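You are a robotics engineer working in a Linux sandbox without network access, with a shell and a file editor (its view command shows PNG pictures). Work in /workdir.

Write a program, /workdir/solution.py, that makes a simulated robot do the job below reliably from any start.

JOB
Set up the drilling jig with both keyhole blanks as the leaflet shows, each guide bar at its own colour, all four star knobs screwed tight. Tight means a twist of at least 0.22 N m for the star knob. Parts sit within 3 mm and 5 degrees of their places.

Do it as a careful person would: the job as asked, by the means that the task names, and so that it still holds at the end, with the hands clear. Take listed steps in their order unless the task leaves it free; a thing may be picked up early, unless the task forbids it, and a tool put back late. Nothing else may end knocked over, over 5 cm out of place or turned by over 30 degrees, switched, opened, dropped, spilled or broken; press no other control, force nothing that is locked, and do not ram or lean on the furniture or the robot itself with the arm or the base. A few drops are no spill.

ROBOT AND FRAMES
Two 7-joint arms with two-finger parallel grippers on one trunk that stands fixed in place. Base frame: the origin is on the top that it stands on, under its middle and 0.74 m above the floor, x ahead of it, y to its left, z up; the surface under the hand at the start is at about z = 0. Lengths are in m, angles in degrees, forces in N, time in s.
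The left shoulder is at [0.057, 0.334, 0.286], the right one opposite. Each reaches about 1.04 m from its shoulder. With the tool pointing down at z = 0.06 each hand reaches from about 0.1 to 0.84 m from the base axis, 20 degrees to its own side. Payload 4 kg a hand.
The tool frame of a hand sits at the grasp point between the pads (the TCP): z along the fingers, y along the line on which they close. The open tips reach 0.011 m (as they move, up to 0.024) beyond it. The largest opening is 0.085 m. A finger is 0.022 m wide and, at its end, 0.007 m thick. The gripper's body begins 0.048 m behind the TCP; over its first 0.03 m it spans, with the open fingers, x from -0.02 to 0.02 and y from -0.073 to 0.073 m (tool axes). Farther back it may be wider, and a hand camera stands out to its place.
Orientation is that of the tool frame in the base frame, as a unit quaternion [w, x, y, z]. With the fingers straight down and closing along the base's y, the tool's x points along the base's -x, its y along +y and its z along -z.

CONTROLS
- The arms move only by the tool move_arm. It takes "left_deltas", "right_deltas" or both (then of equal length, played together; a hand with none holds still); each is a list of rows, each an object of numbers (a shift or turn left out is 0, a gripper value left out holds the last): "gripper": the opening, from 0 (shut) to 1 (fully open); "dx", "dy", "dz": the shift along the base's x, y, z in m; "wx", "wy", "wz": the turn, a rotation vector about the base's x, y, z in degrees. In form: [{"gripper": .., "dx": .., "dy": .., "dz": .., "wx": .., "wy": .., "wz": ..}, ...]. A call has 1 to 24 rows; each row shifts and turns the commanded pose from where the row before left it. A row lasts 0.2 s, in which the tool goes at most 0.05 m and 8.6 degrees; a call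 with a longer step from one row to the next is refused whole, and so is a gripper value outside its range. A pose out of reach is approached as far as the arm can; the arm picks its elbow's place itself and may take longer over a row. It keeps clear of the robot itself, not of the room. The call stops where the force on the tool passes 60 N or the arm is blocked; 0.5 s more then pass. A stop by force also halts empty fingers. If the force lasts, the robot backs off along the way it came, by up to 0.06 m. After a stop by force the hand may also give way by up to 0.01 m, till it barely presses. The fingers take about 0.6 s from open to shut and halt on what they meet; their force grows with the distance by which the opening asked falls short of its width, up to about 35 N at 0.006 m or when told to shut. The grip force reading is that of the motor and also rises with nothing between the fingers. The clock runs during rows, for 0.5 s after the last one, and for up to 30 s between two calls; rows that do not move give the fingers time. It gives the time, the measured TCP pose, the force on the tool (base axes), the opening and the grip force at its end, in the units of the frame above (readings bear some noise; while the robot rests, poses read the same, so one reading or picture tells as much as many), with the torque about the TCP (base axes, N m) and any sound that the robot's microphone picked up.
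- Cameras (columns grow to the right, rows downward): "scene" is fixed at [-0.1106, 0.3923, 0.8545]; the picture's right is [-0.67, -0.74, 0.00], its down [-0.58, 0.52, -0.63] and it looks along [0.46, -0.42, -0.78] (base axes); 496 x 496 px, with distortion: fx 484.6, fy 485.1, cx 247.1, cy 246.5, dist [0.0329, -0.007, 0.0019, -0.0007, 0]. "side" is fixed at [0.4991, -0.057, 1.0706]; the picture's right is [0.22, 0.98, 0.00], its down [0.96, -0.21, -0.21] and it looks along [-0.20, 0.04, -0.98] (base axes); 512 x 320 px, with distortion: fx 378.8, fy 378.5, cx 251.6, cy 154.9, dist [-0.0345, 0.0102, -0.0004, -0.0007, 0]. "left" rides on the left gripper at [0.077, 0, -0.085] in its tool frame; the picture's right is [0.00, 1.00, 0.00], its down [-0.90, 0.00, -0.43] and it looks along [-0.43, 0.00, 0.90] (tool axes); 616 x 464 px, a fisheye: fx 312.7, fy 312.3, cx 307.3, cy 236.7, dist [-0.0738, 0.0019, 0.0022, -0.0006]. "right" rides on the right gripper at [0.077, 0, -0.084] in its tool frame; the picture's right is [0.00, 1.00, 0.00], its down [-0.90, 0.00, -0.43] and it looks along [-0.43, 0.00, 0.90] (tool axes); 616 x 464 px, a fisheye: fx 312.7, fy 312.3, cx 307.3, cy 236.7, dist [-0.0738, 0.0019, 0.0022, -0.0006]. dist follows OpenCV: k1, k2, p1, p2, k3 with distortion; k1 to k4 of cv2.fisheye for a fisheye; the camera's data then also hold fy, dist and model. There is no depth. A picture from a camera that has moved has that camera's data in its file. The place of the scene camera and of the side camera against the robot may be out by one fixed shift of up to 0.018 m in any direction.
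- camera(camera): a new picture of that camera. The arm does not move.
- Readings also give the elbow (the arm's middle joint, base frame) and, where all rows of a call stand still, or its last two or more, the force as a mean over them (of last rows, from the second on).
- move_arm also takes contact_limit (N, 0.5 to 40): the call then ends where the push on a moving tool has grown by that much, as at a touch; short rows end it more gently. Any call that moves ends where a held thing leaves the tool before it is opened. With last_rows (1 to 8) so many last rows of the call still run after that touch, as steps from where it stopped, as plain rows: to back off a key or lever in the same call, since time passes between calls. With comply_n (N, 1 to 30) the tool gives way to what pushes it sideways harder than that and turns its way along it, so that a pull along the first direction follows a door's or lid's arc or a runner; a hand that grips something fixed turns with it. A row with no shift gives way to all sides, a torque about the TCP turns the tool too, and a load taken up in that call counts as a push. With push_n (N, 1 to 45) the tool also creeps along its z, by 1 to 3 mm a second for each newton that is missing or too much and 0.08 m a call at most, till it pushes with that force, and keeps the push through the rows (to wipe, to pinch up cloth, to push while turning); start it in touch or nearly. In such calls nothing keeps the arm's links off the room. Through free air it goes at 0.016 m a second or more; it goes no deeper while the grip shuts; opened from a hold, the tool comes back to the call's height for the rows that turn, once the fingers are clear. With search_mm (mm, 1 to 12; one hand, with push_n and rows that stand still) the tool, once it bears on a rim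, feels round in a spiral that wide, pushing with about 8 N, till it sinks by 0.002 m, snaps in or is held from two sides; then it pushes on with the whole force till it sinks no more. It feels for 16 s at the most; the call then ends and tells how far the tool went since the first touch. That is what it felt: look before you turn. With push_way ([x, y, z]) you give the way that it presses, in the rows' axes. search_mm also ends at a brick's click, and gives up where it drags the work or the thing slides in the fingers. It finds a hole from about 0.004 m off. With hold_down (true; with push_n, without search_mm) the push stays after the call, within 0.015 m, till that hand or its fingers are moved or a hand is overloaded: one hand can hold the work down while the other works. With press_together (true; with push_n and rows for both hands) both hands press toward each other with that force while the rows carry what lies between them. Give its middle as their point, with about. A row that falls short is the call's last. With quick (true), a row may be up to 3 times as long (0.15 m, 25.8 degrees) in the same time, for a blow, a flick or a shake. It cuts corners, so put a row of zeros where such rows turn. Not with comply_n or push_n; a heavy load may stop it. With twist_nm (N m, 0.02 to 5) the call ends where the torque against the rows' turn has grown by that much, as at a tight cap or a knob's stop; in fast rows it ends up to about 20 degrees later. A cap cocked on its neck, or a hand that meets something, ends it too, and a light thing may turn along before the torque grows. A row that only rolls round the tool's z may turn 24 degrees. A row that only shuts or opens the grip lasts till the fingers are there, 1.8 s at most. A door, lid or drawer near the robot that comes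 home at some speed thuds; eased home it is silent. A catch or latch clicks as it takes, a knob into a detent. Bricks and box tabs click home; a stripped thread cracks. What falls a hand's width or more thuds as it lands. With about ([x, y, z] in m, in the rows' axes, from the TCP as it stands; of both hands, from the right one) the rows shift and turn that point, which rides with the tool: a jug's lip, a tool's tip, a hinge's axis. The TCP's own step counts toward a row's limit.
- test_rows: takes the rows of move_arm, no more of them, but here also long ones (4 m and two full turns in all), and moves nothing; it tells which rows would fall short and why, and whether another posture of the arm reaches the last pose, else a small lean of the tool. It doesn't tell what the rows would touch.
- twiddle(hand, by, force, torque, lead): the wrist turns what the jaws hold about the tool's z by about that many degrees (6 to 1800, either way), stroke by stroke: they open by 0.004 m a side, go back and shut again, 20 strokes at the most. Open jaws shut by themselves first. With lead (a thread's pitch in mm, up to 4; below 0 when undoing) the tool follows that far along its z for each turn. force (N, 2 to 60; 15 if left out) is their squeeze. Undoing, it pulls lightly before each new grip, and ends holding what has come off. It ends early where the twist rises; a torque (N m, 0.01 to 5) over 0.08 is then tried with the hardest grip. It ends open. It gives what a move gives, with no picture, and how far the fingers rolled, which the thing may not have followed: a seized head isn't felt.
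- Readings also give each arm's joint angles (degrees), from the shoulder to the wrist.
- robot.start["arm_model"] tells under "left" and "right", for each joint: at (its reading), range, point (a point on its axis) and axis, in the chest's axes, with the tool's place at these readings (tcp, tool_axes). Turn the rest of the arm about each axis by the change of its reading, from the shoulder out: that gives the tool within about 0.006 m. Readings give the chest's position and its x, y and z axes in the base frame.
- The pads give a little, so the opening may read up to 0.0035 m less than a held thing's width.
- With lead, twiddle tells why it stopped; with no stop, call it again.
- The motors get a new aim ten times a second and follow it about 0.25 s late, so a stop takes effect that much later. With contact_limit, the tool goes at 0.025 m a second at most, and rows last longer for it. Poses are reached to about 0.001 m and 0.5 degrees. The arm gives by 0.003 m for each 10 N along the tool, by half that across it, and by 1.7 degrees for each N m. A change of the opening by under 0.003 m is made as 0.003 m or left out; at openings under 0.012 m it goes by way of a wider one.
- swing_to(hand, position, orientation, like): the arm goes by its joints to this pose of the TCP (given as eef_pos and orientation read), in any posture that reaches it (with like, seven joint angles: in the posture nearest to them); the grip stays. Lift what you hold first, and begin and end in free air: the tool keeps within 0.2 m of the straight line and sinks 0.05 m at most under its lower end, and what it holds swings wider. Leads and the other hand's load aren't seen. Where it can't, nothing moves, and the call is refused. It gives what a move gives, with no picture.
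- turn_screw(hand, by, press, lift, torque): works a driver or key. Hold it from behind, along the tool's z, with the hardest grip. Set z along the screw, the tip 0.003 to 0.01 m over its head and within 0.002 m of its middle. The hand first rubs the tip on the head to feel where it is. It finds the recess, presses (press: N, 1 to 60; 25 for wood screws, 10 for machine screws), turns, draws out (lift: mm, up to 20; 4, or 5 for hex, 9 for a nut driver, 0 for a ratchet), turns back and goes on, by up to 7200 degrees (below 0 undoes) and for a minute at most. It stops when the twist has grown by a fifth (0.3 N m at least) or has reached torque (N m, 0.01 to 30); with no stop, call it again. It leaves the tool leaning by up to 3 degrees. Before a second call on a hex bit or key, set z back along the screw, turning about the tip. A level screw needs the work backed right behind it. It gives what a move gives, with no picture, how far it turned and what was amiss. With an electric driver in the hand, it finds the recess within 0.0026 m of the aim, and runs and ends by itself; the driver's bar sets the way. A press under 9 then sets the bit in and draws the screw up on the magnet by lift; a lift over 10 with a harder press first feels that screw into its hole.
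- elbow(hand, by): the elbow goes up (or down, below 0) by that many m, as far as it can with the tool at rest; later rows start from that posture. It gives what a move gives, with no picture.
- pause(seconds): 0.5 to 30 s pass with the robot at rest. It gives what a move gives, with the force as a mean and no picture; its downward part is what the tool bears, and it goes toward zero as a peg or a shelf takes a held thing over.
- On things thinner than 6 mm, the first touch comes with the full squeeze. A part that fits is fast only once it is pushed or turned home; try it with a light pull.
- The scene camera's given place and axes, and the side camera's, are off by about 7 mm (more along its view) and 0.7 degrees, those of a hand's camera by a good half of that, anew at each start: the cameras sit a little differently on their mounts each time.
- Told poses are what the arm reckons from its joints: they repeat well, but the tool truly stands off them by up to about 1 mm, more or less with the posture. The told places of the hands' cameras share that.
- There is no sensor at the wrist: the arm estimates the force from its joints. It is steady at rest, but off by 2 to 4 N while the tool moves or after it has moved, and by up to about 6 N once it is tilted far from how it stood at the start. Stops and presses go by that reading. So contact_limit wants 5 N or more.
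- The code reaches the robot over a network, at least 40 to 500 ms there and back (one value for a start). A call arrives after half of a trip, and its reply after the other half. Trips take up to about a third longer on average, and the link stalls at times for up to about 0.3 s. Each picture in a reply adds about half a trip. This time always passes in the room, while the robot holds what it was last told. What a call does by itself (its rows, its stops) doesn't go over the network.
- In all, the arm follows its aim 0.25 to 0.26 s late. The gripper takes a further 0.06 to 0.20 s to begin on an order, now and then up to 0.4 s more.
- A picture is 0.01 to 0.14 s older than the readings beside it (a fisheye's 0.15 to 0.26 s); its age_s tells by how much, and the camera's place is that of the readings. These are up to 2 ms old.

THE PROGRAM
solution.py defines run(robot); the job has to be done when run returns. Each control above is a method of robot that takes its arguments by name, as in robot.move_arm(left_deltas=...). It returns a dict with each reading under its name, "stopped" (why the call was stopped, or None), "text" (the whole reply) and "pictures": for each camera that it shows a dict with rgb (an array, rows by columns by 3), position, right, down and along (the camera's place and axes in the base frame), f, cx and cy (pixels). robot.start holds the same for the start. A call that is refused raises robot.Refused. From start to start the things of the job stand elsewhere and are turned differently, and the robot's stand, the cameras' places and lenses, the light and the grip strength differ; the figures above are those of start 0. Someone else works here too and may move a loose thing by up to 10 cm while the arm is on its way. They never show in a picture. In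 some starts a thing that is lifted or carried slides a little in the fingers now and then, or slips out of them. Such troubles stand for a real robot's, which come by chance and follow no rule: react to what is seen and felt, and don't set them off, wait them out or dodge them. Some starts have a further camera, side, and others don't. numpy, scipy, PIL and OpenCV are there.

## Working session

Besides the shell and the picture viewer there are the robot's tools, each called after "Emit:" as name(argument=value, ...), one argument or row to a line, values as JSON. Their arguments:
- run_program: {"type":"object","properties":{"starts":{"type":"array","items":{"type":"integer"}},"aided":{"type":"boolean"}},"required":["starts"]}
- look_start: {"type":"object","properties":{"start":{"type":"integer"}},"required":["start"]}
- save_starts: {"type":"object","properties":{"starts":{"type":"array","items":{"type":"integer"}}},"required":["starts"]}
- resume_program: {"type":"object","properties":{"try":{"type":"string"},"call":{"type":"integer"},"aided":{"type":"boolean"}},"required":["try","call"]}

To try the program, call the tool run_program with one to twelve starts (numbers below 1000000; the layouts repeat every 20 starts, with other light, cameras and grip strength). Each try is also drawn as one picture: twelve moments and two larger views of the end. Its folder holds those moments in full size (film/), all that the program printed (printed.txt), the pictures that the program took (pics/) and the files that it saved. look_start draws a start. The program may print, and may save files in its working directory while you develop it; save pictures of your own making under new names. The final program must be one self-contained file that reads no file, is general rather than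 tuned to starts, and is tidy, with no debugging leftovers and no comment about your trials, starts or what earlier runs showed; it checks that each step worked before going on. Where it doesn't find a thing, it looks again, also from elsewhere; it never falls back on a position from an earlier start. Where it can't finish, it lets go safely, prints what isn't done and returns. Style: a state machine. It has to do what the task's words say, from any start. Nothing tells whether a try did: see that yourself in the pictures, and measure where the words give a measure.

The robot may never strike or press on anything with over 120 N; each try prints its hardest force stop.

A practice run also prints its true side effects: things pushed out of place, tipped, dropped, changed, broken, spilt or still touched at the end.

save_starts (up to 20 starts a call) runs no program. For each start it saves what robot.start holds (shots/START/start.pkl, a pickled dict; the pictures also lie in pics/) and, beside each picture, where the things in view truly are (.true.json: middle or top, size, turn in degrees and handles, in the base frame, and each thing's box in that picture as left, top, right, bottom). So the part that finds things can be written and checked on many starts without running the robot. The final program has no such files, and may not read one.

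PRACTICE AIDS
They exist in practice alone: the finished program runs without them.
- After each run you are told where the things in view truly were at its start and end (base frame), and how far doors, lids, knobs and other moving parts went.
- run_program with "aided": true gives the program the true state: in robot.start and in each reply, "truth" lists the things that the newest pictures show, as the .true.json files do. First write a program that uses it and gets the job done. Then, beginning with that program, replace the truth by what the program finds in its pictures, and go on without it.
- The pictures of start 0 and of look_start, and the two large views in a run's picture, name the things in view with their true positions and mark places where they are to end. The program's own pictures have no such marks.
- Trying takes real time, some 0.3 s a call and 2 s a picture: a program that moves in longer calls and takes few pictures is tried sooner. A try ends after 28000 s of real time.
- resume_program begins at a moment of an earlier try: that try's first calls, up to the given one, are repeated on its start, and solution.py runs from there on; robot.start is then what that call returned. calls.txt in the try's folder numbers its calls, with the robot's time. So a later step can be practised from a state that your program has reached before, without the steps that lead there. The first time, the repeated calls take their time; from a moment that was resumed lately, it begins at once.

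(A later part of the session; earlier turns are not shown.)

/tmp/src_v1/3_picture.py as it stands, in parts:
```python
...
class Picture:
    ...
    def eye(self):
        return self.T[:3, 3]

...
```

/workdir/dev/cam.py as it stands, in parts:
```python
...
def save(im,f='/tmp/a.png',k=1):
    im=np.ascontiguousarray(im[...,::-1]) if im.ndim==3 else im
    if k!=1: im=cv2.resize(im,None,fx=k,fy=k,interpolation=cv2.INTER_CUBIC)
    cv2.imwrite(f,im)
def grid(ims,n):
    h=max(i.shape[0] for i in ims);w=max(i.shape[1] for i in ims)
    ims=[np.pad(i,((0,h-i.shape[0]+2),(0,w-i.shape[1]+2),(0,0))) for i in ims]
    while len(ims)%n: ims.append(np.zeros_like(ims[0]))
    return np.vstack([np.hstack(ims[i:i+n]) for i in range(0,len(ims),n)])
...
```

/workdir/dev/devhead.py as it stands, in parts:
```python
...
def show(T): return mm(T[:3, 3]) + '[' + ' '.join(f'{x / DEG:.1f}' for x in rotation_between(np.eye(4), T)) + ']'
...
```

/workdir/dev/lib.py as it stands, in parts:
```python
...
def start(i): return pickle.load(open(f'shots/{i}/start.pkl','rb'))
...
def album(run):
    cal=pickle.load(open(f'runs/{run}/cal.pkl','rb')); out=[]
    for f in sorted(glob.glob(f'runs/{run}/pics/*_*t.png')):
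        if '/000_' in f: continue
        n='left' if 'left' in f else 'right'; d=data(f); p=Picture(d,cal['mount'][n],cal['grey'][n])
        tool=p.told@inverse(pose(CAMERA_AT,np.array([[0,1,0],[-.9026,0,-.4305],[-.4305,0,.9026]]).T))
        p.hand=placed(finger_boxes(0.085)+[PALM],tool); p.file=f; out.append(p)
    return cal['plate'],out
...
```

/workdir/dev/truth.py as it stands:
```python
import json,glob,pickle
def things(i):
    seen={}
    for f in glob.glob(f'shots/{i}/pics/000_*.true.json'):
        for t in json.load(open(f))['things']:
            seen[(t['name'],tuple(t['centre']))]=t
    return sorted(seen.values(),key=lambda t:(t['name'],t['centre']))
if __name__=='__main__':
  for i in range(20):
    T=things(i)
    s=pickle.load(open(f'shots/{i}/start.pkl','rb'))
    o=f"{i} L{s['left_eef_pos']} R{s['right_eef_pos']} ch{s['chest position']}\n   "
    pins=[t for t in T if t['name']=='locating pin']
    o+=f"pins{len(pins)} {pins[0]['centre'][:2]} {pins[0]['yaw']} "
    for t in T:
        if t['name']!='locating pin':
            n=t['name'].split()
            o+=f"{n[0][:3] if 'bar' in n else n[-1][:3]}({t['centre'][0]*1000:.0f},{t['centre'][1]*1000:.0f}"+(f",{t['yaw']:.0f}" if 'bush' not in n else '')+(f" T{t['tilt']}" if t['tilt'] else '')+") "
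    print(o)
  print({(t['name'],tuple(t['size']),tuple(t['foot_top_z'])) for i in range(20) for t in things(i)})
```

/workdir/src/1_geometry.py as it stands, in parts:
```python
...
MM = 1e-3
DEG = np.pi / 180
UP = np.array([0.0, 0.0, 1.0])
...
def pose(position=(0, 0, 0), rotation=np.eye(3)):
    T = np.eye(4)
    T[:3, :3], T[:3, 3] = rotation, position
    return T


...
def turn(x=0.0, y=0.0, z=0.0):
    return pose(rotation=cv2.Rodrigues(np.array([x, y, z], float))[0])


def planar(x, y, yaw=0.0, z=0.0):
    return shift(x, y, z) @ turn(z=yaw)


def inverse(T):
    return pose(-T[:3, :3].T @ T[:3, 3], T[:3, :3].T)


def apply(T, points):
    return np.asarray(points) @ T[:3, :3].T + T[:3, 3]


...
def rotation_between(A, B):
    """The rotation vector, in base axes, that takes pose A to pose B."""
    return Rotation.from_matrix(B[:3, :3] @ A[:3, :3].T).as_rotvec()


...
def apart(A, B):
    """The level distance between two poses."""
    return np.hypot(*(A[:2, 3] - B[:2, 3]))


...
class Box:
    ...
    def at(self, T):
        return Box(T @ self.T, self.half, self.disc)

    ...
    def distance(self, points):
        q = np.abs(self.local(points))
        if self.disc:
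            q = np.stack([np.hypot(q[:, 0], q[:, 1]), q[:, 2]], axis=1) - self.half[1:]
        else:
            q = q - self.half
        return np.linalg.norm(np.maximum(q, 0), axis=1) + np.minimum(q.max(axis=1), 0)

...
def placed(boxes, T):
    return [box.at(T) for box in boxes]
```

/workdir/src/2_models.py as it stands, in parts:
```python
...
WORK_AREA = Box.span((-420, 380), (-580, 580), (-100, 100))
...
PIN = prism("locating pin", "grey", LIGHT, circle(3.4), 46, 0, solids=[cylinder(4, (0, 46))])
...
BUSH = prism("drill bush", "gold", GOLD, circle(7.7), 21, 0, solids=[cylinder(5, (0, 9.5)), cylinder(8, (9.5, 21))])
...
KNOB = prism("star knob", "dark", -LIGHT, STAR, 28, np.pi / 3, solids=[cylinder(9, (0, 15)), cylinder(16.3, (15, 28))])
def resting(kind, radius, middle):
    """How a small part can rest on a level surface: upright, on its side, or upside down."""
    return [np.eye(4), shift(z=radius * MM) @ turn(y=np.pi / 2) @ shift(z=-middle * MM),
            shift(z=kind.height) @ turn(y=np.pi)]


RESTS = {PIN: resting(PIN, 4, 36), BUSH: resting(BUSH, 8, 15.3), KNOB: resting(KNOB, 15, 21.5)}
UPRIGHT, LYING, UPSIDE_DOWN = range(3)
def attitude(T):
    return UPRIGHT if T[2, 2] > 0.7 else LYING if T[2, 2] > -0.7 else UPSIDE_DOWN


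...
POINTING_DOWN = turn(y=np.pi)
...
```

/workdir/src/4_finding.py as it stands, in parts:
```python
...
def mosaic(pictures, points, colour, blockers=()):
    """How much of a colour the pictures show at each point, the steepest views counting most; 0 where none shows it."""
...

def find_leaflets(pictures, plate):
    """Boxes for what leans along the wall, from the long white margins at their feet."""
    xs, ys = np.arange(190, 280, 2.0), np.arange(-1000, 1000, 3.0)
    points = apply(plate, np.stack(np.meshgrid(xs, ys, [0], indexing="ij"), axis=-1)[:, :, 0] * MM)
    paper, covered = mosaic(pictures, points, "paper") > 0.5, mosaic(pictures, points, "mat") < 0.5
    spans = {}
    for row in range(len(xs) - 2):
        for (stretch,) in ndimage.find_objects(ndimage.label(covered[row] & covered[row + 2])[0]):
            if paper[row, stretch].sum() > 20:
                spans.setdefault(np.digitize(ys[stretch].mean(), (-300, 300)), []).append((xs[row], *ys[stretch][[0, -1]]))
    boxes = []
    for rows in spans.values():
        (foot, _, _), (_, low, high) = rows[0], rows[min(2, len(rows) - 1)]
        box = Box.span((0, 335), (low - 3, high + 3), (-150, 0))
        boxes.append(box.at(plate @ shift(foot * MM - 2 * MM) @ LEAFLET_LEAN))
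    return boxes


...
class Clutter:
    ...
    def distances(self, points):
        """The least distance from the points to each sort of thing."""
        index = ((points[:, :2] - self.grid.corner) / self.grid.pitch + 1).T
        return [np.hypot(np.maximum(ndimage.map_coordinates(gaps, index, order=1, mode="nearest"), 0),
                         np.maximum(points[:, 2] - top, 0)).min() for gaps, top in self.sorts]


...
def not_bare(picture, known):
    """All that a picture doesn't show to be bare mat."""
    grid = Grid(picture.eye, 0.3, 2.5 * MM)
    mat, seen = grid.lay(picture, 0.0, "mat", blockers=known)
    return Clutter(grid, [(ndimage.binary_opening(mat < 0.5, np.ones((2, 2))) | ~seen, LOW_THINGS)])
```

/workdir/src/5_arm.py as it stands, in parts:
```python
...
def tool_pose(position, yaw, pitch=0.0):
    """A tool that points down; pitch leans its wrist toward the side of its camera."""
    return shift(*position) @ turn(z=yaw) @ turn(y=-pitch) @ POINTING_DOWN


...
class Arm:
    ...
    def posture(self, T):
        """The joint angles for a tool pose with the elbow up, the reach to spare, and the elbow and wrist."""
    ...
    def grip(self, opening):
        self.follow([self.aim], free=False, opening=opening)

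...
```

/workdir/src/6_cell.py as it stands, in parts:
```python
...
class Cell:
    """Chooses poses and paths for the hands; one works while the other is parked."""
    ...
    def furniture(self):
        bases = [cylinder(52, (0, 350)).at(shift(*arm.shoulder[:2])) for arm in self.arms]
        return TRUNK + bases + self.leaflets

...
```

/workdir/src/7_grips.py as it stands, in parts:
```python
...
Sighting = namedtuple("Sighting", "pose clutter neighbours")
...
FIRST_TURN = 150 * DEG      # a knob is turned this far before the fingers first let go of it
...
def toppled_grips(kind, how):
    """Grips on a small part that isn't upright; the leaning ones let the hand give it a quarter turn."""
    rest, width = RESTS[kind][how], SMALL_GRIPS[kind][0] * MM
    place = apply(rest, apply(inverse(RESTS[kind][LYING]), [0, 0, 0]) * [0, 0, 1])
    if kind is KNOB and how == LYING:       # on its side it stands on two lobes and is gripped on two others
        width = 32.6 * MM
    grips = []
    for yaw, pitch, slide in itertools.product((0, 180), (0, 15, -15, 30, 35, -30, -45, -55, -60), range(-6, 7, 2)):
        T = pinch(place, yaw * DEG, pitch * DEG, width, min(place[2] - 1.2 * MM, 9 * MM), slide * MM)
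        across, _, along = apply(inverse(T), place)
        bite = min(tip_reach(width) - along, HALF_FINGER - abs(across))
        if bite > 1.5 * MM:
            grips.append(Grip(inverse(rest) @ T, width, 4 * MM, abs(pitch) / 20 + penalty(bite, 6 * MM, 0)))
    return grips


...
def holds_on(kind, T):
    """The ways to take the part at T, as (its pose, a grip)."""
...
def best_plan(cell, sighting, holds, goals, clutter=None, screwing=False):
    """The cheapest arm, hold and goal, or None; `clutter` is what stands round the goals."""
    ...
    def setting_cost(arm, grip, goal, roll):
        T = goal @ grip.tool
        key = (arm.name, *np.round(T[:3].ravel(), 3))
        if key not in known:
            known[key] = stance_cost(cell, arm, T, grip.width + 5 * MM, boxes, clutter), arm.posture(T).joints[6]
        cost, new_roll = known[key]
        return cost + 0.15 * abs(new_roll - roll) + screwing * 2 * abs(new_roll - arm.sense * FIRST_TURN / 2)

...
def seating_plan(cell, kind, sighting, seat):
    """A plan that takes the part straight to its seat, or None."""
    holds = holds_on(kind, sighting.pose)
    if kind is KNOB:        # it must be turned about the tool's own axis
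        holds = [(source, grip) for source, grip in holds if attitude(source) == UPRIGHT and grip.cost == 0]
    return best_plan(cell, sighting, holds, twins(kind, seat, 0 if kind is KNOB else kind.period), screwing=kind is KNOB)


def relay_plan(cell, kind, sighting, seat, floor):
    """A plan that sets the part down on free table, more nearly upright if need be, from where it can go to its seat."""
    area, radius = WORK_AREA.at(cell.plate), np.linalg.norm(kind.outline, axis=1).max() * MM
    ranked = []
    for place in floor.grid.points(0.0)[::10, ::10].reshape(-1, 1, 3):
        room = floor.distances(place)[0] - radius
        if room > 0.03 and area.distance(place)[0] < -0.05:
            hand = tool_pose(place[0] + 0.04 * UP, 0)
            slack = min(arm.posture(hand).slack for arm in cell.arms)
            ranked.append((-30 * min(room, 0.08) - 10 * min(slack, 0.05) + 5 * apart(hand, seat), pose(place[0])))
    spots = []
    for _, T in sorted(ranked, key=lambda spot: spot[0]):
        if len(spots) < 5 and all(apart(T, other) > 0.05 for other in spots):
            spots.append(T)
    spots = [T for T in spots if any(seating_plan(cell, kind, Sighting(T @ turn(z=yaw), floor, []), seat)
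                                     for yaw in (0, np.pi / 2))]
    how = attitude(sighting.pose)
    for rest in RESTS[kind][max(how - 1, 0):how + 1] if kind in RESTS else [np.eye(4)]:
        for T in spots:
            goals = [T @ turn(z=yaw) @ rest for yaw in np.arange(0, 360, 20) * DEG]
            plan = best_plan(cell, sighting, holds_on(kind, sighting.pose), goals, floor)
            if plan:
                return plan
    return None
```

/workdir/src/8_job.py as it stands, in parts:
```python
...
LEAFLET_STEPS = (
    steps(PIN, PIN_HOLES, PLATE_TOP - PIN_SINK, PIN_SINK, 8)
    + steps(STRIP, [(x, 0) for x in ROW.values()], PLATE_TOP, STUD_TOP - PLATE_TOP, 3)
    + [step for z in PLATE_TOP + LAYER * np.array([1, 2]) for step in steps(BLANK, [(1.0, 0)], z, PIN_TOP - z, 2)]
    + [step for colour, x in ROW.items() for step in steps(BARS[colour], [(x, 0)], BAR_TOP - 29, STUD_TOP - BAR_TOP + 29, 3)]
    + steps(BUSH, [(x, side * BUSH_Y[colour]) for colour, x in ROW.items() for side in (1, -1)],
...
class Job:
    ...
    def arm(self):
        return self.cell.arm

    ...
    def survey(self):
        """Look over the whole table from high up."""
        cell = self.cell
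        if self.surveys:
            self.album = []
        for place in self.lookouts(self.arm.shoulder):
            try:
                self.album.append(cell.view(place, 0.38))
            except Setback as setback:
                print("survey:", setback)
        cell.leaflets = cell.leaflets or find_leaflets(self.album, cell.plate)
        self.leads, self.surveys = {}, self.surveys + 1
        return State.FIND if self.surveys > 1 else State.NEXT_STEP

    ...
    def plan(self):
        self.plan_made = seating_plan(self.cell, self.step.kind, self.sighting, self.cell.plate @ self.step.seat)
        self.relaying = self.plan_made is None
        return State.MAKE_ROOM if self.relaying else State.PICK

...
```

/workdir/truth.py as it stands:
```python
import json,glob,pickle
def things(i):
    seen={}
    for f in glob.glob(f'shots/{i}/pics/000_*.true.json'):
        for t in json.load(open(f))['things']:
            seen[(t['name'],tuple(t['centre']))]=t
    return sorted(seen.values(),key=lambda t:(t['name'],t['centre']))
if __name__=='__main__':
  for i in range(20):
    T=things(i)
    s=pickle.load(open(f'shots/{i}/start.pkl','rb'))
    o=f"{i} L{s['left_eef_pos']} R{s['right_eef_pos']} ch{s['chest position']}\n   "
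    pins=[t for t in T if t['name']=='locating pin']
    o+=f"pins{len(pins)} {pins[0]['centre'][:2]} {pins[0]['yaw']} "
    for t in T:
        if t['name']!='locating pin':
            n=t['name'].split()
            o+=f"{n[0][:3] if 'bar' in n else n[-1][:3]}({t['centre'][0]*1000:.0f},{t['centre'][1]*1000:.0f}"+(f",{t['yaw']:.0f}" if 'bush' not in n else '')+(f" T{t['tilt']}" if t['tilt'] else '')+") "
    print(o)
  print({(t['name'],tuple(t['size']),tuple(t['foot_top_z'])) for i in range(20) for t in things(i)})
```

```bash
cd /workdir && cat dev/lib.py; ls dev; cat dev/t12.py; ls runs; python3 truth.py | head -100
```

```text
import sys,time,glob,json,pickle,os;sys.path.insert(0,'dev')
from cam import save,grid as tile
import truth
def start(i): return pickle.load(open(f'shots/{i}/start.pkl','rb'))
exec(''.join(open(f).read() for f in sorted(glob.glob('src/*.py'))))
exec(open('dev/devhead.py').read())
np.set_printoptions(suppress=True,precision=3,linewidth=170)
def data(f):
    p=json.load(open(f[:-4]+'.json')); p['rgb']=cv2.imread(f)[...,::-1].copy(); return p
def clsim(p):
    c=p.classes(); im=np.zeros(p.image.shape,np.float32)+np.clip(60+50*c['light'],0,255)[...,None]
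    for k,col in dict(paper=(255,255,255),wood=(160,110,60),red=(255,0,0),blue=(0,60,255),gold=(255,255,0)).items():
        im=im*(1-c[k][...,None])+c[k][...,None]*np.array(col)
    return im.astype(np.uint8)
def album(run):
    cal=pickle.load(open(f'runs/{run}/cal.pkl','rb')); out=[]
    for f in sorted(glob.glob(f'runs/{run}/pics/*_*t.png')):
        if '/000_' in f: continue
        n='left' if 'left' in f else 'right'; d=data(f); p=Picture(d,cal['mount'][n],cal['grey'][n])
        tool=p.told@inverse(pose(CAMERA_AT,np.array([[0,1,0],[-.9026,0,-.4305],[-.4305,0,.9026]]).T))
        p.hand=placed(finger_boxes(0.085)+[PALM],tool); p.file=f; out.append(p)
    return cal['plate'],out
CAM_IN_TOOL=pose(CAMERA_AT,np.array([[0,1,0],[-.9026,0,-.4305],[-.4305,0,.9026]]).T)
def tool_of(p): return p.told@inverse(CAM_IN_TOOL)
def pic(run,name,opening=0.085):
    cal=pickle.load(open(f'runs/{run}/cal.pkl','rb')); f=glob.glob(f'runs/{run}/pics/{name}*.png')[0]
    n='left' if 'left' in f else 'right'; p=Picture(data(f),cal['mount'][n],cal['grey'][n]); p.file=f
    p.hand=placed(finger_boxes(opening)+[PALM],tool_of(p)); p.plate=cal['arms'][n]['plate']; return p
def crop(p,P,half,k,*pts,gain=1.0):
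    c=p.project(np.asarray(P,float)); o=np.round(c-half)
    u=(np.arange(2*half*k)+0.5)/k-0.5; px=o+np.stack(np.meshgrid(u,u),-1)
    im=cv2.remap(data(p.file)['rgb'],px[...,0].astype(np.float32),px[...,1].astype(np.float32),cv2.INTER_CUBIC)
    im=np.clip(im*gain,0,255).astype(np.uint8)
    for q,col in zip(pts,[(0,255,0),(255,255,0),(0,255,255),(255,0,255)]*3):
        for a in ((p.project(q)-o+0.5)*k-0.5): cv2.circle(im,tuple(np.round(a).astype(int)),1,col,-1)
    return im
def ring(T,r,x,y,z): return apply(T,np.c_[circle(r,x,y),np.full(24,z)]*MM)
ba.py
ba2.py
ba3.py
base0.py
cam.py
devhead.py
devtail.py
e1.py
e2.py
e3.py
he0.npy
lib.py
main_survey.py
ov.py
t1.py
t10.py
t11.py
t12.py
t2.py
t3.py
t4.py
t5.py
t6.py
t7.py
t8.py
t9.py
truth.py
import sys;sys.path.insert(0,'dev')
from lib import *
for r in sys.argv[1:]:
    pl,al=album(r)
    o=r
    for b in find_leaflets(al[:14],pl):
        q=apply(inverse(pl)@b.T,[[-b.half[0],s*b.half[1],b.half[2]] for s in (-1,1)]); o+=f'  foot {q[0,0]*1e3:.0f} y {q[0,1]*1e3:.0f}..{q[1,1]*1e3:.0f}'
    print(o)
002_start5
003_start0
004_start0
005_start0
006_start0
007_start0
008_start0
009_start1
009_start3
009_start5
009_start6
010_start0
011_start0
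012_start0
013_start0
013_start5
014_start5
015_start5
0 L[0.4617, 0.2865, 0.2831] R[0.3692, -0.0724, 0.3263] ch[0.0001, -0.0, 0.2859]
   pins6 [0.462, 0.039] -90.0 str(209,-243,91) str(270,-265,-89) blu(342,-250,-90) bus(304,-213) bus(414,299) bus(437,-312) bus(561,-274) bla(300,183,-90) bla(300,307,90) red(390,-255,-90) 
1 L[0.4252, 0.3391, 0.2715] R[0.3748, -0.0251, 0.2759] ch[-0.0001, -0.0001, 0.2858]
   pins6 [0.412, 0.089] -90.0 str(167,-192,-87) str(226,-225,-87) blu(290,-184,-83) bus(132,-3) bus(374,81) bus(380,131) bus(416,321) bla(250,233,-90) bla(250,357,90) red(346,-213,-89) 
2 L[0.5194, 0.5045, 0.2867] R[0.3748, -0.0347, 0.3258] ch[0.0001, 0.0001, 0.2857]
   pins6 [0.462, 0.139] -90.0 str(75,-170,132) str(242,-192,78) blu(326,-197,-78) bus(171,-40) bus(261,-55) bus(371,-36) bus(435,333) bla(300,283,-90) bla(300,407,90) red(399,-158,-84) 
3 L[0.4588, 0.5018, 0.2745] R[0.3763, -0.0114, 0.3259] ch[0.0001, 0.0, 0.2858]
   pins6 [0.462, 0.139] -90.0 str(149,-174,-101) str(230,-176,-96) blu(337,-148,-92) bus(439,-134) bus(439,111 T90) bus(440,-55) bus(504,-150) bla(300,283,-90) bla(300,407,90) red(397,-163,-92) 
4 L[0.3863, 0.2486, 0.3588] R[0.447, -0.1065, 0.2664] ch[0.0, -0.0001, 0.2858]
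   pins6 [0.412, 0.039] -90.0 str(20,-233,177) str(160,-280,-96) blu(282,-233,-91) bus(124,-143) bus(427,166) bus(451,4) bus(459,211) bla(250,183,-90) bla(250,307,90) red(373,-369,-68) 
5 L[0.4865, 0.5233, 0.3141] R[0.3758, 0.0128, 0.3192] ch[-0.0001, -0.0, 0.2859]
   pins6 [0.462, 0.139] -90.0 str(157,-179,-25) str(282,-150,-90) blu(340,-170,-95) bus(138,-4) bus(424,191) bus(440,-192) bus(440,349) bla(300,283,-90) bla(300,407,90) red(396,-161,-91) 
6 L[0.5363, 0.491, 0.2733] R[0.376, -0.0115, 0.3148] ch[-0.0001, -0.0002, 0.2857]
   pins6 [0.354, 0.054] -135.0 str(-52,198,-164) str(-14,98,-137) blu(52,-94,-137) bus(181,-165) bus(351,18) bus(387,161) bus(496,119) bla(342,271,-135) bla(429,358,45) red(110,-115,-142) 
7 L[0.4303, 0.1625, 0.2685] R[0.4681, -0.2756, 0.3409] ch[-0.0002, -0.0, 0.2861]
   pins6 [0.462, -0.061] -90.0 str(71,-231,-179) str(238,-384,-72) blu(333,-345,-91) bus(177,-89) bus(379,-462) bus(409,54) bus(514,-252 T90) bla(300,83,-90) bla(300,207,90) red(391,-331,-90) 
8 L[0.4025, 0.4805, 0.3127] R[0.3756, 0.0206, 0.3609] ch[-0.0, -0.0001, 0.2858]
   pins6 [0.462, 0.439] -90.0 str(86,162,66) str(272,162,-87) blu(337,135,-93) bus(159,320) bus(179,275) bus(423,372) bus(572,61) bla(300,583,-90) bla(300,707,90) red(386,163,-93) 
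9 L[0.4087, 0.2117, 0.3493] R[0.359, -0.1119, 0.3549] ch[-0.0, 0.0, 0.2858]
   pins6 [0.462, 0.039] -90.0 str(112,-199,-167) str(260,-268,-100) blu(335,-337,93) bus(181,14) bus(200,-30) bus(428,-382) bus(432,-68) bla(300,183,-90) bla(300,307,90) red(385,-274,-90) 
10 L[0.4722, 0.4806, 0.3558] R[0.3752, 0.0144, 0.33] ch[0.0, 0.0001, 0.2857]
   pins6 [0.462, 0.139] -90.0 str(66,-148,-128) str(243,-173,-65) blu(342,-150,-90) bus(189,160) bus(333,-28) bus(409,-321) bus(427,194) bla(300,283,-90) bla(300,407,90) red(398,-186,-80) 
11 L[0.3832, 0.2539, 0.359] R[0.3639, -0.0933, 0.3615] ch[-0.0, -0.0, 0.2859]
   pins6 [0.462, 0.039] -90.0 str(175,-310,-86) str(275,-283,-86) blu(340,-290,-82) bus(167,-178) bus(419,236) bus(425,-34) bus(558,-227) bla(300,183,-90) bla(300,307,90) red(407,-253,-89) 
12 L[0.3405, 0.1582, 0.3682] R[0.445, -0.1144, 0.2695] ch[0.0001, -0.0001, 0.2857]
   pins6 [0.412, -0.011] -90.0 str(97,-96,97) str(415,-331,-80) blu(293,-300,-87) bus(191,-267) bus(375,127) bus(376,23) bus(383,-22) bla(250,133,-90) bla(250,257,90) red(339,-301,-91) 
13 L[0.3985, 0.3695, 0.3237] R[0.3752, -0.0253, 0.3319] ch[-0.0, -0.0, 0.2859]
   pins6 [0.462, 0.139] -90.0 str(170,-174,-138) str(287,-135,-91) blu(335,-142,-92) bus(171,134) bus(431,134) bus(456,81) bus(488,329) bla(300,283,-90) bla(300,407,90) red(382,-150,-90) 
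14 L[0.4628, 0.5732, 0.2715] R[0.3752, 0.0245, 0.3128] ch[0.0001, 0.0, 0.2857]
   pins6 [0.462, 0.139] -90.0 str(141,-192,34) str(269,-172,-93) blu(342,-150,-90) bus(137,56) bus(276,229 T90) bus(342,-29) bus(424,268) bla(300,283,-90) bla(300,407,90) red(399,-157,-83) 
15 L[0.4549, 0.297, 0.3662] R[0.4414, -0.1287, 0.2714] ch[0.0, -0.0001, 0.2857]
   pins6 [0.462, 0.039] -90.0 str(179,-268,82) str(272,-239,-97) blu(337,-268,-96) bus(165,86) bus(416,-177) bus(465,-349) bus(493,-2) bla(300,183,-90) bla(300,307,90) red(394,-308,91) 
16 L[0.4079, 0.3587, 0.271] R[0.3758, 0.0138, 0.2864] ch[-0.0001, -0.0001, 0.2856]
   pins6 [0.412, 0.089] -90.0 str(112,-175,140) str(232,-200,-90) blu(281,-223,-86) bus(368,173) bus(378,119) bus(428,-82) bus(441,40) bla(250,233,-90) bla(250,357,90) red(343,-198,-83) 
17 L[0.3865, 0.2493, 0.2986] R[0.3637, -0.0944, 0.3577] ch[0.0001, -0.0001, 0.2858]
   pins6 [0.462, 0.039] -90.0 str(67,-167,52) str(220,-250,-90) blu(315,-279,-107) bus(178,-156) bus(368,110) bus(465,-16) bus(497,-273) bla(300,183,-90) bla(300,307,90) red(418,-290,-68) 
18 L[0.4477, 0.1056, 0.2865] R[0.4107, -0.2064, 0.352] ch[-0.0002, 0.0001, 0.2857]
   pins6 [0.462, -0.061] -90.0 str(166,-204,97) str(207,-408,157) blu(342,-374,-88) bus(424,-172) bus(455,-260) bus(518,-281) bus(606,-371) bla(300,83,-90) bla(300,207,90) red(404,-365,-81) 
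19 L[0.448, 0.3072, 0.2876] R[0.3629, -0.0987, 0.3663] ch[-0.0, -0.0, 0.2857]
   pins6 [0.462, 0.039] -90.0 str(62,-168,-47) str(184,-169,-88) blu(339,-281,-89) bus(182,3) bus(258,-233) bus(474,174) bus(515,-205) bla(300,183,-90) bla(300,307,90) red(390,-284,-86) 
{('drill bush', (0.016, 0.016, 0.021), (0.0, 0.021)), ('red guide bar', (0.19, 0.024, 0.029), (0.0, 0.029)), ('blue guide bar', (0.19, 0.024, 0.029), (0.0, 0.029)), ('drill bush', (0.016, 0.016, 0.021), (-0.004, 0.019)), ('backing strip', (0.19, 0.03, 0.01), (0.0, 0.01)), ('keyhole blank', (0.106, 0.16, 0.01), (0.018, 0.028)), ('locating pin', (0.008, 0.008, 0.046), (0.005, 0.051)), ('drill bush', (0.016, 0.016, 0.021), (-0.002, 0.018))}
```

```bash
cd /workdir && python3 - <<'E'
import re
def sub(f,a,b,n=1):
    s=open(f).read(); assert s.count(a)>=1,(f,a); open(f,'w').write(s.replace(a,b) if n==0 else s.replace(a,b,n))
sub('src/7_grips.py','abs(new_roll - arm.sense * FIRST_TURN / 2)','abs(new_roll + arm.sense * FIRST_TURN / 2)')
sub('src/2_models.py','RESTS = {PIN: resting(PIN, 4, 36), BUSH: resting(BUSH, 8, 15.3), KNOB: resting(KNOB, 15, 21.5)}',
 'HEADS = {PIN: (4, 36), BUSH: (8, 15.3), KNOB: (15, 21.5)}       # the radius and height at which a small part is held\nRESTS = {kind: resting(kind, *head) for kind, head in HEADS.items()}')
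sub('src/7_grips.py','place = apply(rest, apply(inverse(RESTS[kind][LYING]), [0, 0, 0]) * [0, 0, 1])','place = apply(rest, HEADS[kind][1] * MM * UP)')
sub('src/4_finding.py','def find_leaflets(pictures, plate):','def find_leaflets(pictures, plate, blockers):')
sub('src/4_finding.py','''    paper, covered = mosaic(pictures, points, "paper") > 0.5, mosaic(pictures, points, "mat") < 0.5''','''    paper = mosaic(pictures, points, "paper", blockers) > 0.5
    covered = mosaic(pictures, points, "mat", blockers) < 0.5''')
sub('src/8_job.py','find_leaflets(self.album, cell.plate)','find_leaflets(self.album, cell.plate, cell.furniture())')
E
cat > dev/t12.py <<'E'
import sys;sys.path.insert(0,'dev')
from lib import *
class R:
    def __init__(s,i): s.start=start(i)
ims=[]
for r in sys.argv[1:]:
    pl,al=album(r); c=Cell(R(int(r.split('start')[1])%20))
    o=r
    for b in find_leaflets(al[:14],pl,c.furniture()):
        q=apply(inverse(pl)@b.T,[[-b.half[0],s*b.half[1],b.half[2]] for s in (-1,1)]); o+=f'  foot {q[0,0]*1e3:.0f} y {q[0,1]*1e3:.0f}..{q[1,1]*1e3:.0f}'
    print(o)
    xs, ys = np.arange(-400, 400, 2.0), np.arange(-1000, 1000, 2.0)
    points = apply(pl, np.stack(np.meshgrid(xs, ys, [0], indexing="ij"), axis=-1)[:, :, 0] * MM)
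    a=mosaic(al[:14],points,'paper',c.furniture()); m=mosaic(al[:14],points,'mat',c.furniture())
    ims.append((np.dstack([a,a,np.maximum(a,m*0.6)])*255).astype(np.uint8)[::-1,::-1])
save(np.vstack(ims[-3:]))
E
python3 dev/t12.py 011_start0 009_start1 009_start3 009_start5 009_start6
```

```text
011_start0  foot 210 y -1003..-496  foot 226 y -223..206  foot 242 y 485..1001
009_start1  foot 216 y -1003..-490  foot 238 y -232..194  foot 238 y 482..1001
009_start3  foot 218 y -1003..-496  foot 230 y 488..1001  foot 238 y -202..233
009_start5  foot 202 y 488..1001  foot 216 y -1003..-496  foot 228 y -214..215
009_start6  foot 214 y -1003..-355  foot 230 y -253..185
```

View /tmp/a.png

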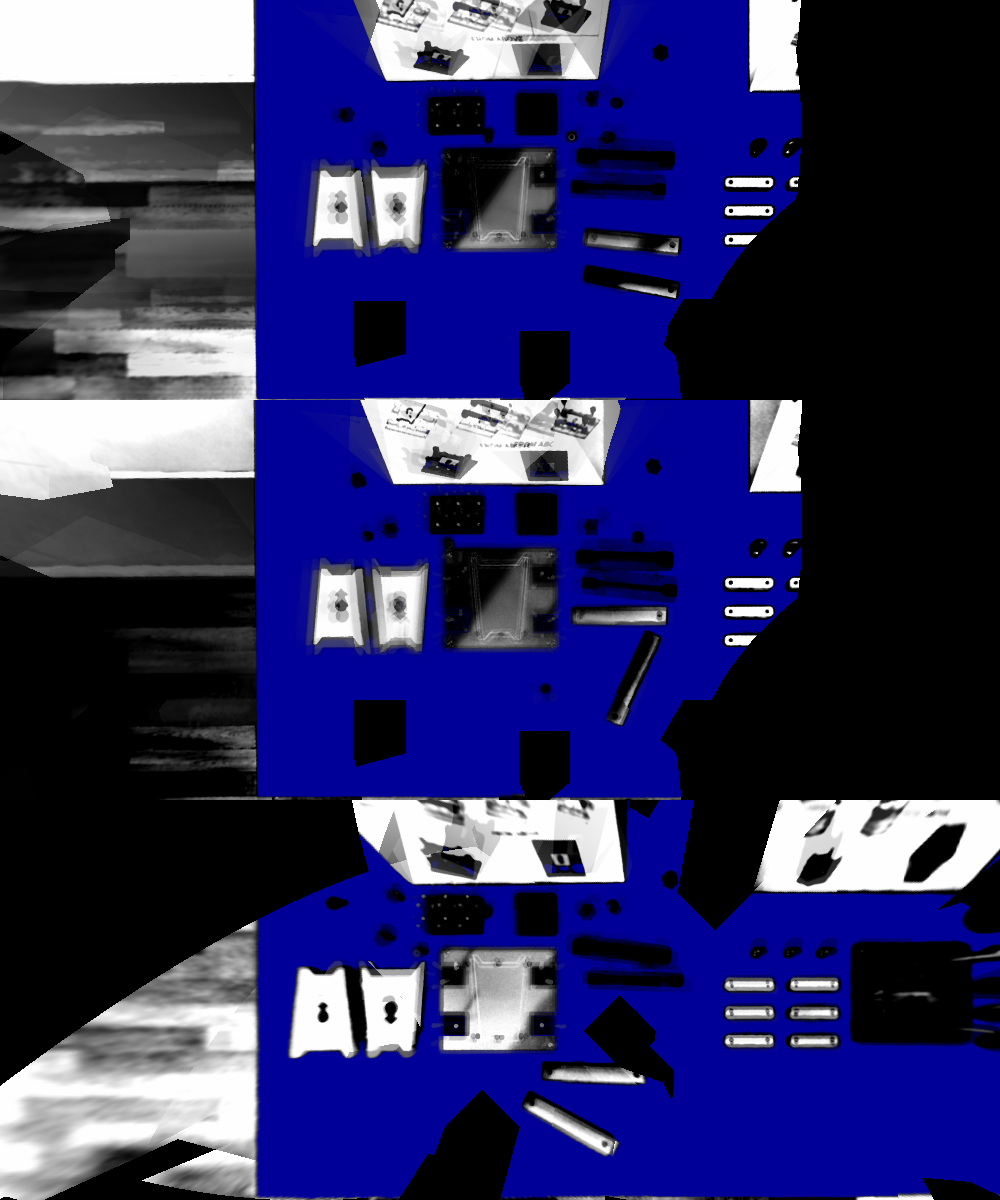

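```bash
cd /workdir && cat > /tmp/sub.py <<'E'
def sub(f,a,b,n=1):
    import glob
    f=glob.glob('/workdir/src/'+f+'*')[0] if '/' not in f else f
    s=open(f).read(); assert s.count(a)>=1,(f,a); assert n==0 or s.count(a)==1,('many',f,a); open(f,'w').write(s.replace(a,b))
E
cp /tmp/sub.py dev/sub.py
python3 - <<'E'
import sys; sys.path.insert(0,'dev')
from sub import sub
sub('4','''            if paper[row, stretch].sum() > 20:
                spans.setdefault(np.digitize(ys[stretch].mean(), (-300, 300)), []).append((xs[row], *ys[stretch][[0, -1]]))
''','''            white, ends = ys[stretch][paper[row, stretch]], ys[stretch][[0, -1]]
            if len(white) > 20:     # a leaflet may go on where the pictures end
                ends = np.where(np.abs(ends) > 990, ends, np.clip(ends, white[0] - 25, white[-1] + 25))
                spans.setdefault(np.digitize(white.mean(), (-300, 300)), []).append((xs[row], *ends))
''')
sub('4','rows[min(2, len(rows) - 1)]','rows[min(4, len(rows) - 1)]')
E
python3 dev/t12.py 011_start0 009_start1 009_start3 009_start5 009_start6
cat > dev/t13.py <<'E'
import sys;sys.path.insert(0,'dev')
from lib import *
class R:
    def __init__(s,i): s.start=start(i)
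r='009_start3'
pl,al=album(r); c=Cell(R(3)); c.plate=pl; c.leaflets=find_leaflets(al[:14],pl,c.furniture())
for a in c.arms: a.calibrated=True
c.arm=c.arms[0]
for s in LEAFLET_STEPS[:12]: c.jig=c.jig+placed(s.kind.solids,s.seat)
scr=c.furniture()+placed(c.jig,c.plate)
print(len(toppled_grips(BUSH,LYING)),len(toppled_grips(KNOB,LYING)),len(toppled_grips(PIN,LYING)),len(toppled_grips(KNOB,UPSIDE_DOWN)))
floor=not_bare(al[9],scr); print(al[9].eye)
for kind,seat in ((BUSH,LEAFLET_STEPS[12].seat),(KNOB,LEAFLET_STEPS[16].seat),(PIN,LEAFLET_STEPS[0].seat)):
  if kind is PIN: c.jig=c.jig[:5]
  for xy in ((0.439,0.111),(0.16,0.1)):
    for yaw in (0,90,180,270):
        T=planar(*xy,yaw*DEG)@RESTS[kind][LYING]
        sg=Sighting(T,None,[]); t=time.time()
        p=seating_plan(c,kind,sg,pl@seat); t1=time.time()
        o=f'{kind.name} {xy} {yaw} '
        if p: o+=f'direct {p.arm.name} {p.cost:.1f} pick {show(p.source@p.grip.tool@POINTING_DOWN)} z {(p.source@p.grip.tool)[:3,2]} put z {(p.goal@p.grip.tool)[:3,2]}'
        else:
            p=relay_plan(c,kind,sg,pl@seat,floor)
            if p: o+=f'relay {p.arm.name} {p.cost:.1f} z {(p.source@p.grip.tool)[:3,2]} put z {(p.goal@p.grip.tool)[:3,2]} at {show(p.goal)}'
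        print(o,f'{t1-t:.1f} {time.time()-t1:.1f}')
E
python3 dev/t13.py
```

```text
011_start0  foot 210 y -1003..-496  foot 226 y -226..209  foot 242 y 485..1001
009_start1  foot 216 y -1003..-501  foot 238 y -235..194  foot 238 y 482..1001
009_start3  foot 218 y -1003..-496  foot 230 y 488..1001  foot 238 y -202..236
009_start5  foot 202 y 817..1001  foot 216 y -1003..-496  foot 228 y -214..218
009_start6  foot 214 y -1003..-489  foot 230 y -256..191
102 120 32 86
[0.342 0.021 0.273]
drill bush (0.439, 0.111) 0 relay left 1.4 z [-0.  0. -1.] put z [-0.  0. -1.] at [127.2 50.9 8.0][15.7 89.0 -15.7] 2.4 18.5
drill bush (0.439, 0.111) 90  0.7 17.5
drill bush (0.439, 0.111) 180 relay left 1.4 z [-0.  0. -1.] put z [-0.  0. -1.] at [155.9 40.4 8.0][-116.4 20.5 116.4] 1.6 18.0
drill bush (0.439, 0.111) 270  0.8 18.1
drill bush (0.16, 0.1) 0 relay left 2.0 z [-0.259  0.    -0.966] put z [-0.243  0.089 -0.966] at [127.2 50.9 8.0][15.7 89.0 -15.7] 1.5 17.5
drill bush (0.16, 0.1) 90 relay left 2.2 z [ 0.     0.259 -0.966] put z [-0.198  0.166 -0.966] at [153.3 35.8 8.0][-104.1 37.9 104.1] 1.4 15.5
drill bush (0.16, 0.1) 180 relay left 2.0 z [-0.259  0.    -0.966] put z [-0.243  0.089 -0.966] at [155.9 40.4 8.0][-116.4 20.5 116.4] 1.2 16.5
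drill bush (0.16, 0.1) 270 relay left 11.3 z [ 0.     0.574 -0.819] put z [-0.628  0.527 -0.574] at [116.6 -4.3 0.0][0.0 0.0 140.0] 1.4 12.5
star knob (0.439, 0.111) 0 relay left 0.7 z [-0.  0. -1.] put z [-0.  0. -1.] at [121.3 53.0 15.0][15.7 89.0 -15.7] 0.0 2.9
star knob (0.439, 0.111) 90  0.0 2.1
star knob (0.439, 0.111) 180 relay left 0.7 z [-0.  0. -1.] put z [-0.  0. -1.] at [161.8 38.3 15.0][-116.4 20.5 116.4] 0.0 3.0
star knob (0.439, 0.111) 270  0.0 2.1
star knob (0.16, 0.1) 0 relay left 1.3 z [-0.259  0.    -0.966] put z [-0.243  0.089 -0.966] at [121.3 53.0 15.0][15.7 89.0 -15.7] 0.0 2.7
star knob (0.16, 0.1) 90 relay right 10.6 z [-0.    -0.574 -0.819] put z [-0.41   0.709 -0.574] at [141.6 45.7 0.0][0.0 0.0 120.0] 0.0 1.5
star knob (0.16, 0.1) 180 relay left 1.3 z [-0.259  0.    -0.966] put z [-0.243  0.089 -0.966] at [161.8 38.3 15.0][-116.4 20.5 116.4] 0.0 2.2
star knob (0.16, 0.1) 270 relay left 1.5 z [ 0.     0.259 -0.966] put z [-0.198  0.166 -0.966] at [125.1 59.5 15.0][31.3 86.0 -31.3] 0.0 2.1
locating pin (0.439, 0.111) 0 direct left 8.5 pick [443.2 111.0 27.6][46.6 -0.0 173.9] z [-0.5    0.    -0.866] put z [ 0.436  0.748 -0.5  ] 0.9 0.0
locating pin (0.439, 0.111) 90 direct left 9.9 pick [439.0 115.2 27.6][-23.5 -23.5 -87.8] z [-0.    -0.5   -0.866] put z [ 0.436  0.748 -0.5  ] 1.0 0.0
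locating pin (0.439, 0.111) 180 direct right 7.8 pick [434.8 111.0 27.6][-0.0 -30.0 -0.0] z [ 0.5   -0.    -0.866] put z [ 0.436  0.748 -0.5  ] 0.9 0.0
locating pin (0.439, 0.111) 270 direct left 7.7 pick [439.0 101.7 26.0][35.2 35.2 -84.9] z [ 0.     0.707 -0.707] put z [-0.502 -0.498 -0.707] 0.8 0.0
locating pin (0.16, 0.1) 0 direct left 7.9 pick [165.3 100.0 27.3][54.1 -0.0 171.7] z [-0.574  0.    -0.819] put z [-0.581 -0.577 -0.574] 0.8 0.0
locating pin (0.16, 0.1) 90 direct right 7.9 pick [160.0 104.2 27.6][-23.5 -23.5 -87.8] z [-0.    -0.5   -0.866] put z [ 0.436  0.748 -0.5  ] 0.6 0.0
locating pin (0.16, 0.1) 180 relay right 4.0 z [ 0. -0. -1.] put z [ 0. -0. -1.] at [175.4 33.4 4.0][-116.4 20.5 116.4] 0.8 2.9
locating pin (0.16, 0.1) 270 direct left 7.9 pick [160.0 94.7 27.3][27.4 -27.4 86.9] z [ 0.     0.574 -0.819] put z [-0.581 -0.577 -0.574] 0.6 0.0
```

```bash
cd /workdir && python3 - <<'E'
s=open('src/7_grips.py').read()
i=s.index('def relay_plan')
s=s[:i]+'''def free_spots(cell, kind, seat, floor):
    """Places on the bare table with room for the part and the hand, the handiest first."""
    area, radius = WORK_AREA.at(cell.plate), np.linalg.norm(kind.outline, axis=1).max() * MM
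    ranked, spots = [], []
    for place in floor.grid.points(0.0)[::10, ::10].reshape(-1, 1, 3):
        room = floor.distances(place)[0] - radius
        if room > 0.03 and area.distance(place)[0] < -0.05:
            hand = tool_pose(place[0] + 0.04 * UP, 0)
            slack = min(arm.posture(hand).slack for arm in cell.arms)
            ranked.append((-30 * min(room, 0.08) - 10 * min(slack, 0.05) + 5 * apart(hand, seat), pose(place[0])))
    for _, T in sorted(ranked, key=lambda spot: spot[0]):
        if len(spots) < 5 and all(apart(T, other) > 0.05 for other in spots):
            spots.append(T)
    return spots


def relay_plan(cell, kind, sighting, seat, floor):
    """A plan that sets the part down on free table, more nearly upright if need be, from where it can go on."""
    rests = RESTS.get(kind, [np.eye(4)])

    def poses_at(spot, how):
        return [spot @ turn(z=yaw) @ rests[how] for yaw in np.arange(0, 360, 30) * DEG]

    def goes_on(spot, T):
        there = Sighting(T, floor, [])
        if attitude(T) == UPRIGHT:
            return seating_plan(cell, kind, there, seat)
        return best_plan(cell, there, holds_on(kind, T), poses_at(spot, attitude(T) - 1), floor)

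    now, spots = attitude(sighting.pose), free_spots(cell, kind, seat, floor)
    for how, spot in itertools.product(range(max(now - 1, UPRIGHT), now + 1), spots):
        goals = poses_at(spot, how)
        while plan := best_plan(cell, sighting, holds_on(kind, sighting.pose), goals, floor):
            if goes_on(spot, plan.goal):
                return plan
            goals = [T for T in goals if np.linalg.norm(rotation_between(T, plan.goal)) > 40 * DEG]
    return None
'''
open('src/7_grips.py','w').write(s)
E
sed -i 's/sg=Sighting(T,None,\[\])/sg=Sighting(T,floor if xy[0]<.2 else None,[])/; s/(0.16,0.1)/(0.14,0.05)/' dev/t13.py; python3 dev/t13.py; python3 -V
```

```text
102 120 32 86
[0.342 0.021 0.273]
drill bush (0.439, 0.111) 0 relay left 4.4 z [-0.5    0.    -0.866] put z [-0.25   0.433 -0.866] at [108.9 8.9 8.0][46.7 80.9 -46.7] 2.4 19.3
drill bush (0.439, 0.111) 90  0.8 7.6
drill bush (0.439, 0.111) 180  1.7 46.3
drill bush (0.439, 0.111) 270  0.7 7.6
drill bush (0.14, 0.05) 0  1.3 34.0
drill bush (0.14, 0.05) 90  1.1 24.7
drill bush (0.14, 0.05) 180  0.7 31.5
drill bush (0.14, 0.05) 270  0.4 21.3
star knob (0.439, 0.111) 0 relay right 3.3 z [-0.259  0.    -0.966] put z [-0.    -0.259 -0.966] at [141.6 24.2 15.0][-69.3 69.3 69.3] 0.0 10.8
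star knob (0.439, 0.111) 90  0.0 5.2
star knob (0.439, 0.111) 180 relay left 1.4 z [-0.  0. -1.] put z [ 0.  0. -1.] at [130.8 27.1 15.0][-46.7 80.9 46.7] 0.0 9.7
star knob (0.439, 0.111) 270  0.0 5.3
star knob (0.14, 0.05) 0 relay left 0.9 z [-0.  0. -1.] put z [-0. -0. -1.] at [130.8 27.1 15.0][-46.7 80.9 46.7] 0.0 5.5
star knob (0.14, 0.05) 90 relay right 9.9 z [-0.    -0.574 -0.819] put z [-0.41   0.709 -0.574] at [141.6 45.7 0.0][0.0 0.0 120.0] 0.0 0.8
star knob (0.14, 0.05) 180 relay left 2.2 z [-0.  0. -1.] put z [ 0.  0. -1.] at [130.8 27.1 15.0][-46.7 80.9 46.7] 0.0 7.1
star knob (0.14, 0.05) 270  0.0 8.9
locating pin (0.439, 0.111) 0 direct left 8.5 pick [443.2 111.0 27.6][46.6 -0.0 173.9] z [-0.5    0.    -0.866] put z [ 0.436  0.748 -0.5  ] 0.9 0.0
locating pin (0.439, 0.111) 90 direct left 9.9 pick [439.0 115.2 27.6][-23.5 -23.5 -87.8] z [-0.    -0.5   -0.866] put z [ 0.436  0.748 -0.5  ] 1.0 0.0
locating pin (0.439, 0.111) 180 direct right 7.8 pick [434.8 111.0 27.6][-0.0 -30.0 -0.0] z [ 0.5   -0.    -0.866] put z [ 0.436  0.748 -0.5  ] 0.9 0.0
locating pin (0.439, 0.111) 270 direct left 7.7 pick [439.0 101.7 26.0][35.2 35.2 -84.9] z [ 0.     0.707 -0.707] put z [-0.502 -0.498 -0.707] 0.8 0.0
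locating pin (0.14, 0.05) 0 direct left 7.9 pick [145.3 50.0 27.3][54.1 -0.0 171.7] z [-0.574  0.    -0.819] put z [-0.581 -0.577 -0.574] 0.6 0.0
locating pin (0.14, 0.05) 90 direct right 7.9 pick [140.0 54.2 27.6][-23.5 -23.5 -87.8] z [-0.    -0.5   -0.866] put z [ 0.436  0.748 -0.5  ] 0.2 0.0
locating pin (0.14, 0.05) 180 relay left 3.7 z [-0.  0. -1.] put z [ 0. -0. -1.] at [110.4 63.7 4.0][23.5 87.8 -23.5] 0.6 2.4
locating pin (0.14, 0.05) 270 relay right 7.8 z [-0.    -0.259 -0.966] put z [-0.129 -0.224 -0.966] at [184.6 1.9 4.0][90.7 52.4 -90.7] 0.2 3.5
Python 3.13.15
```

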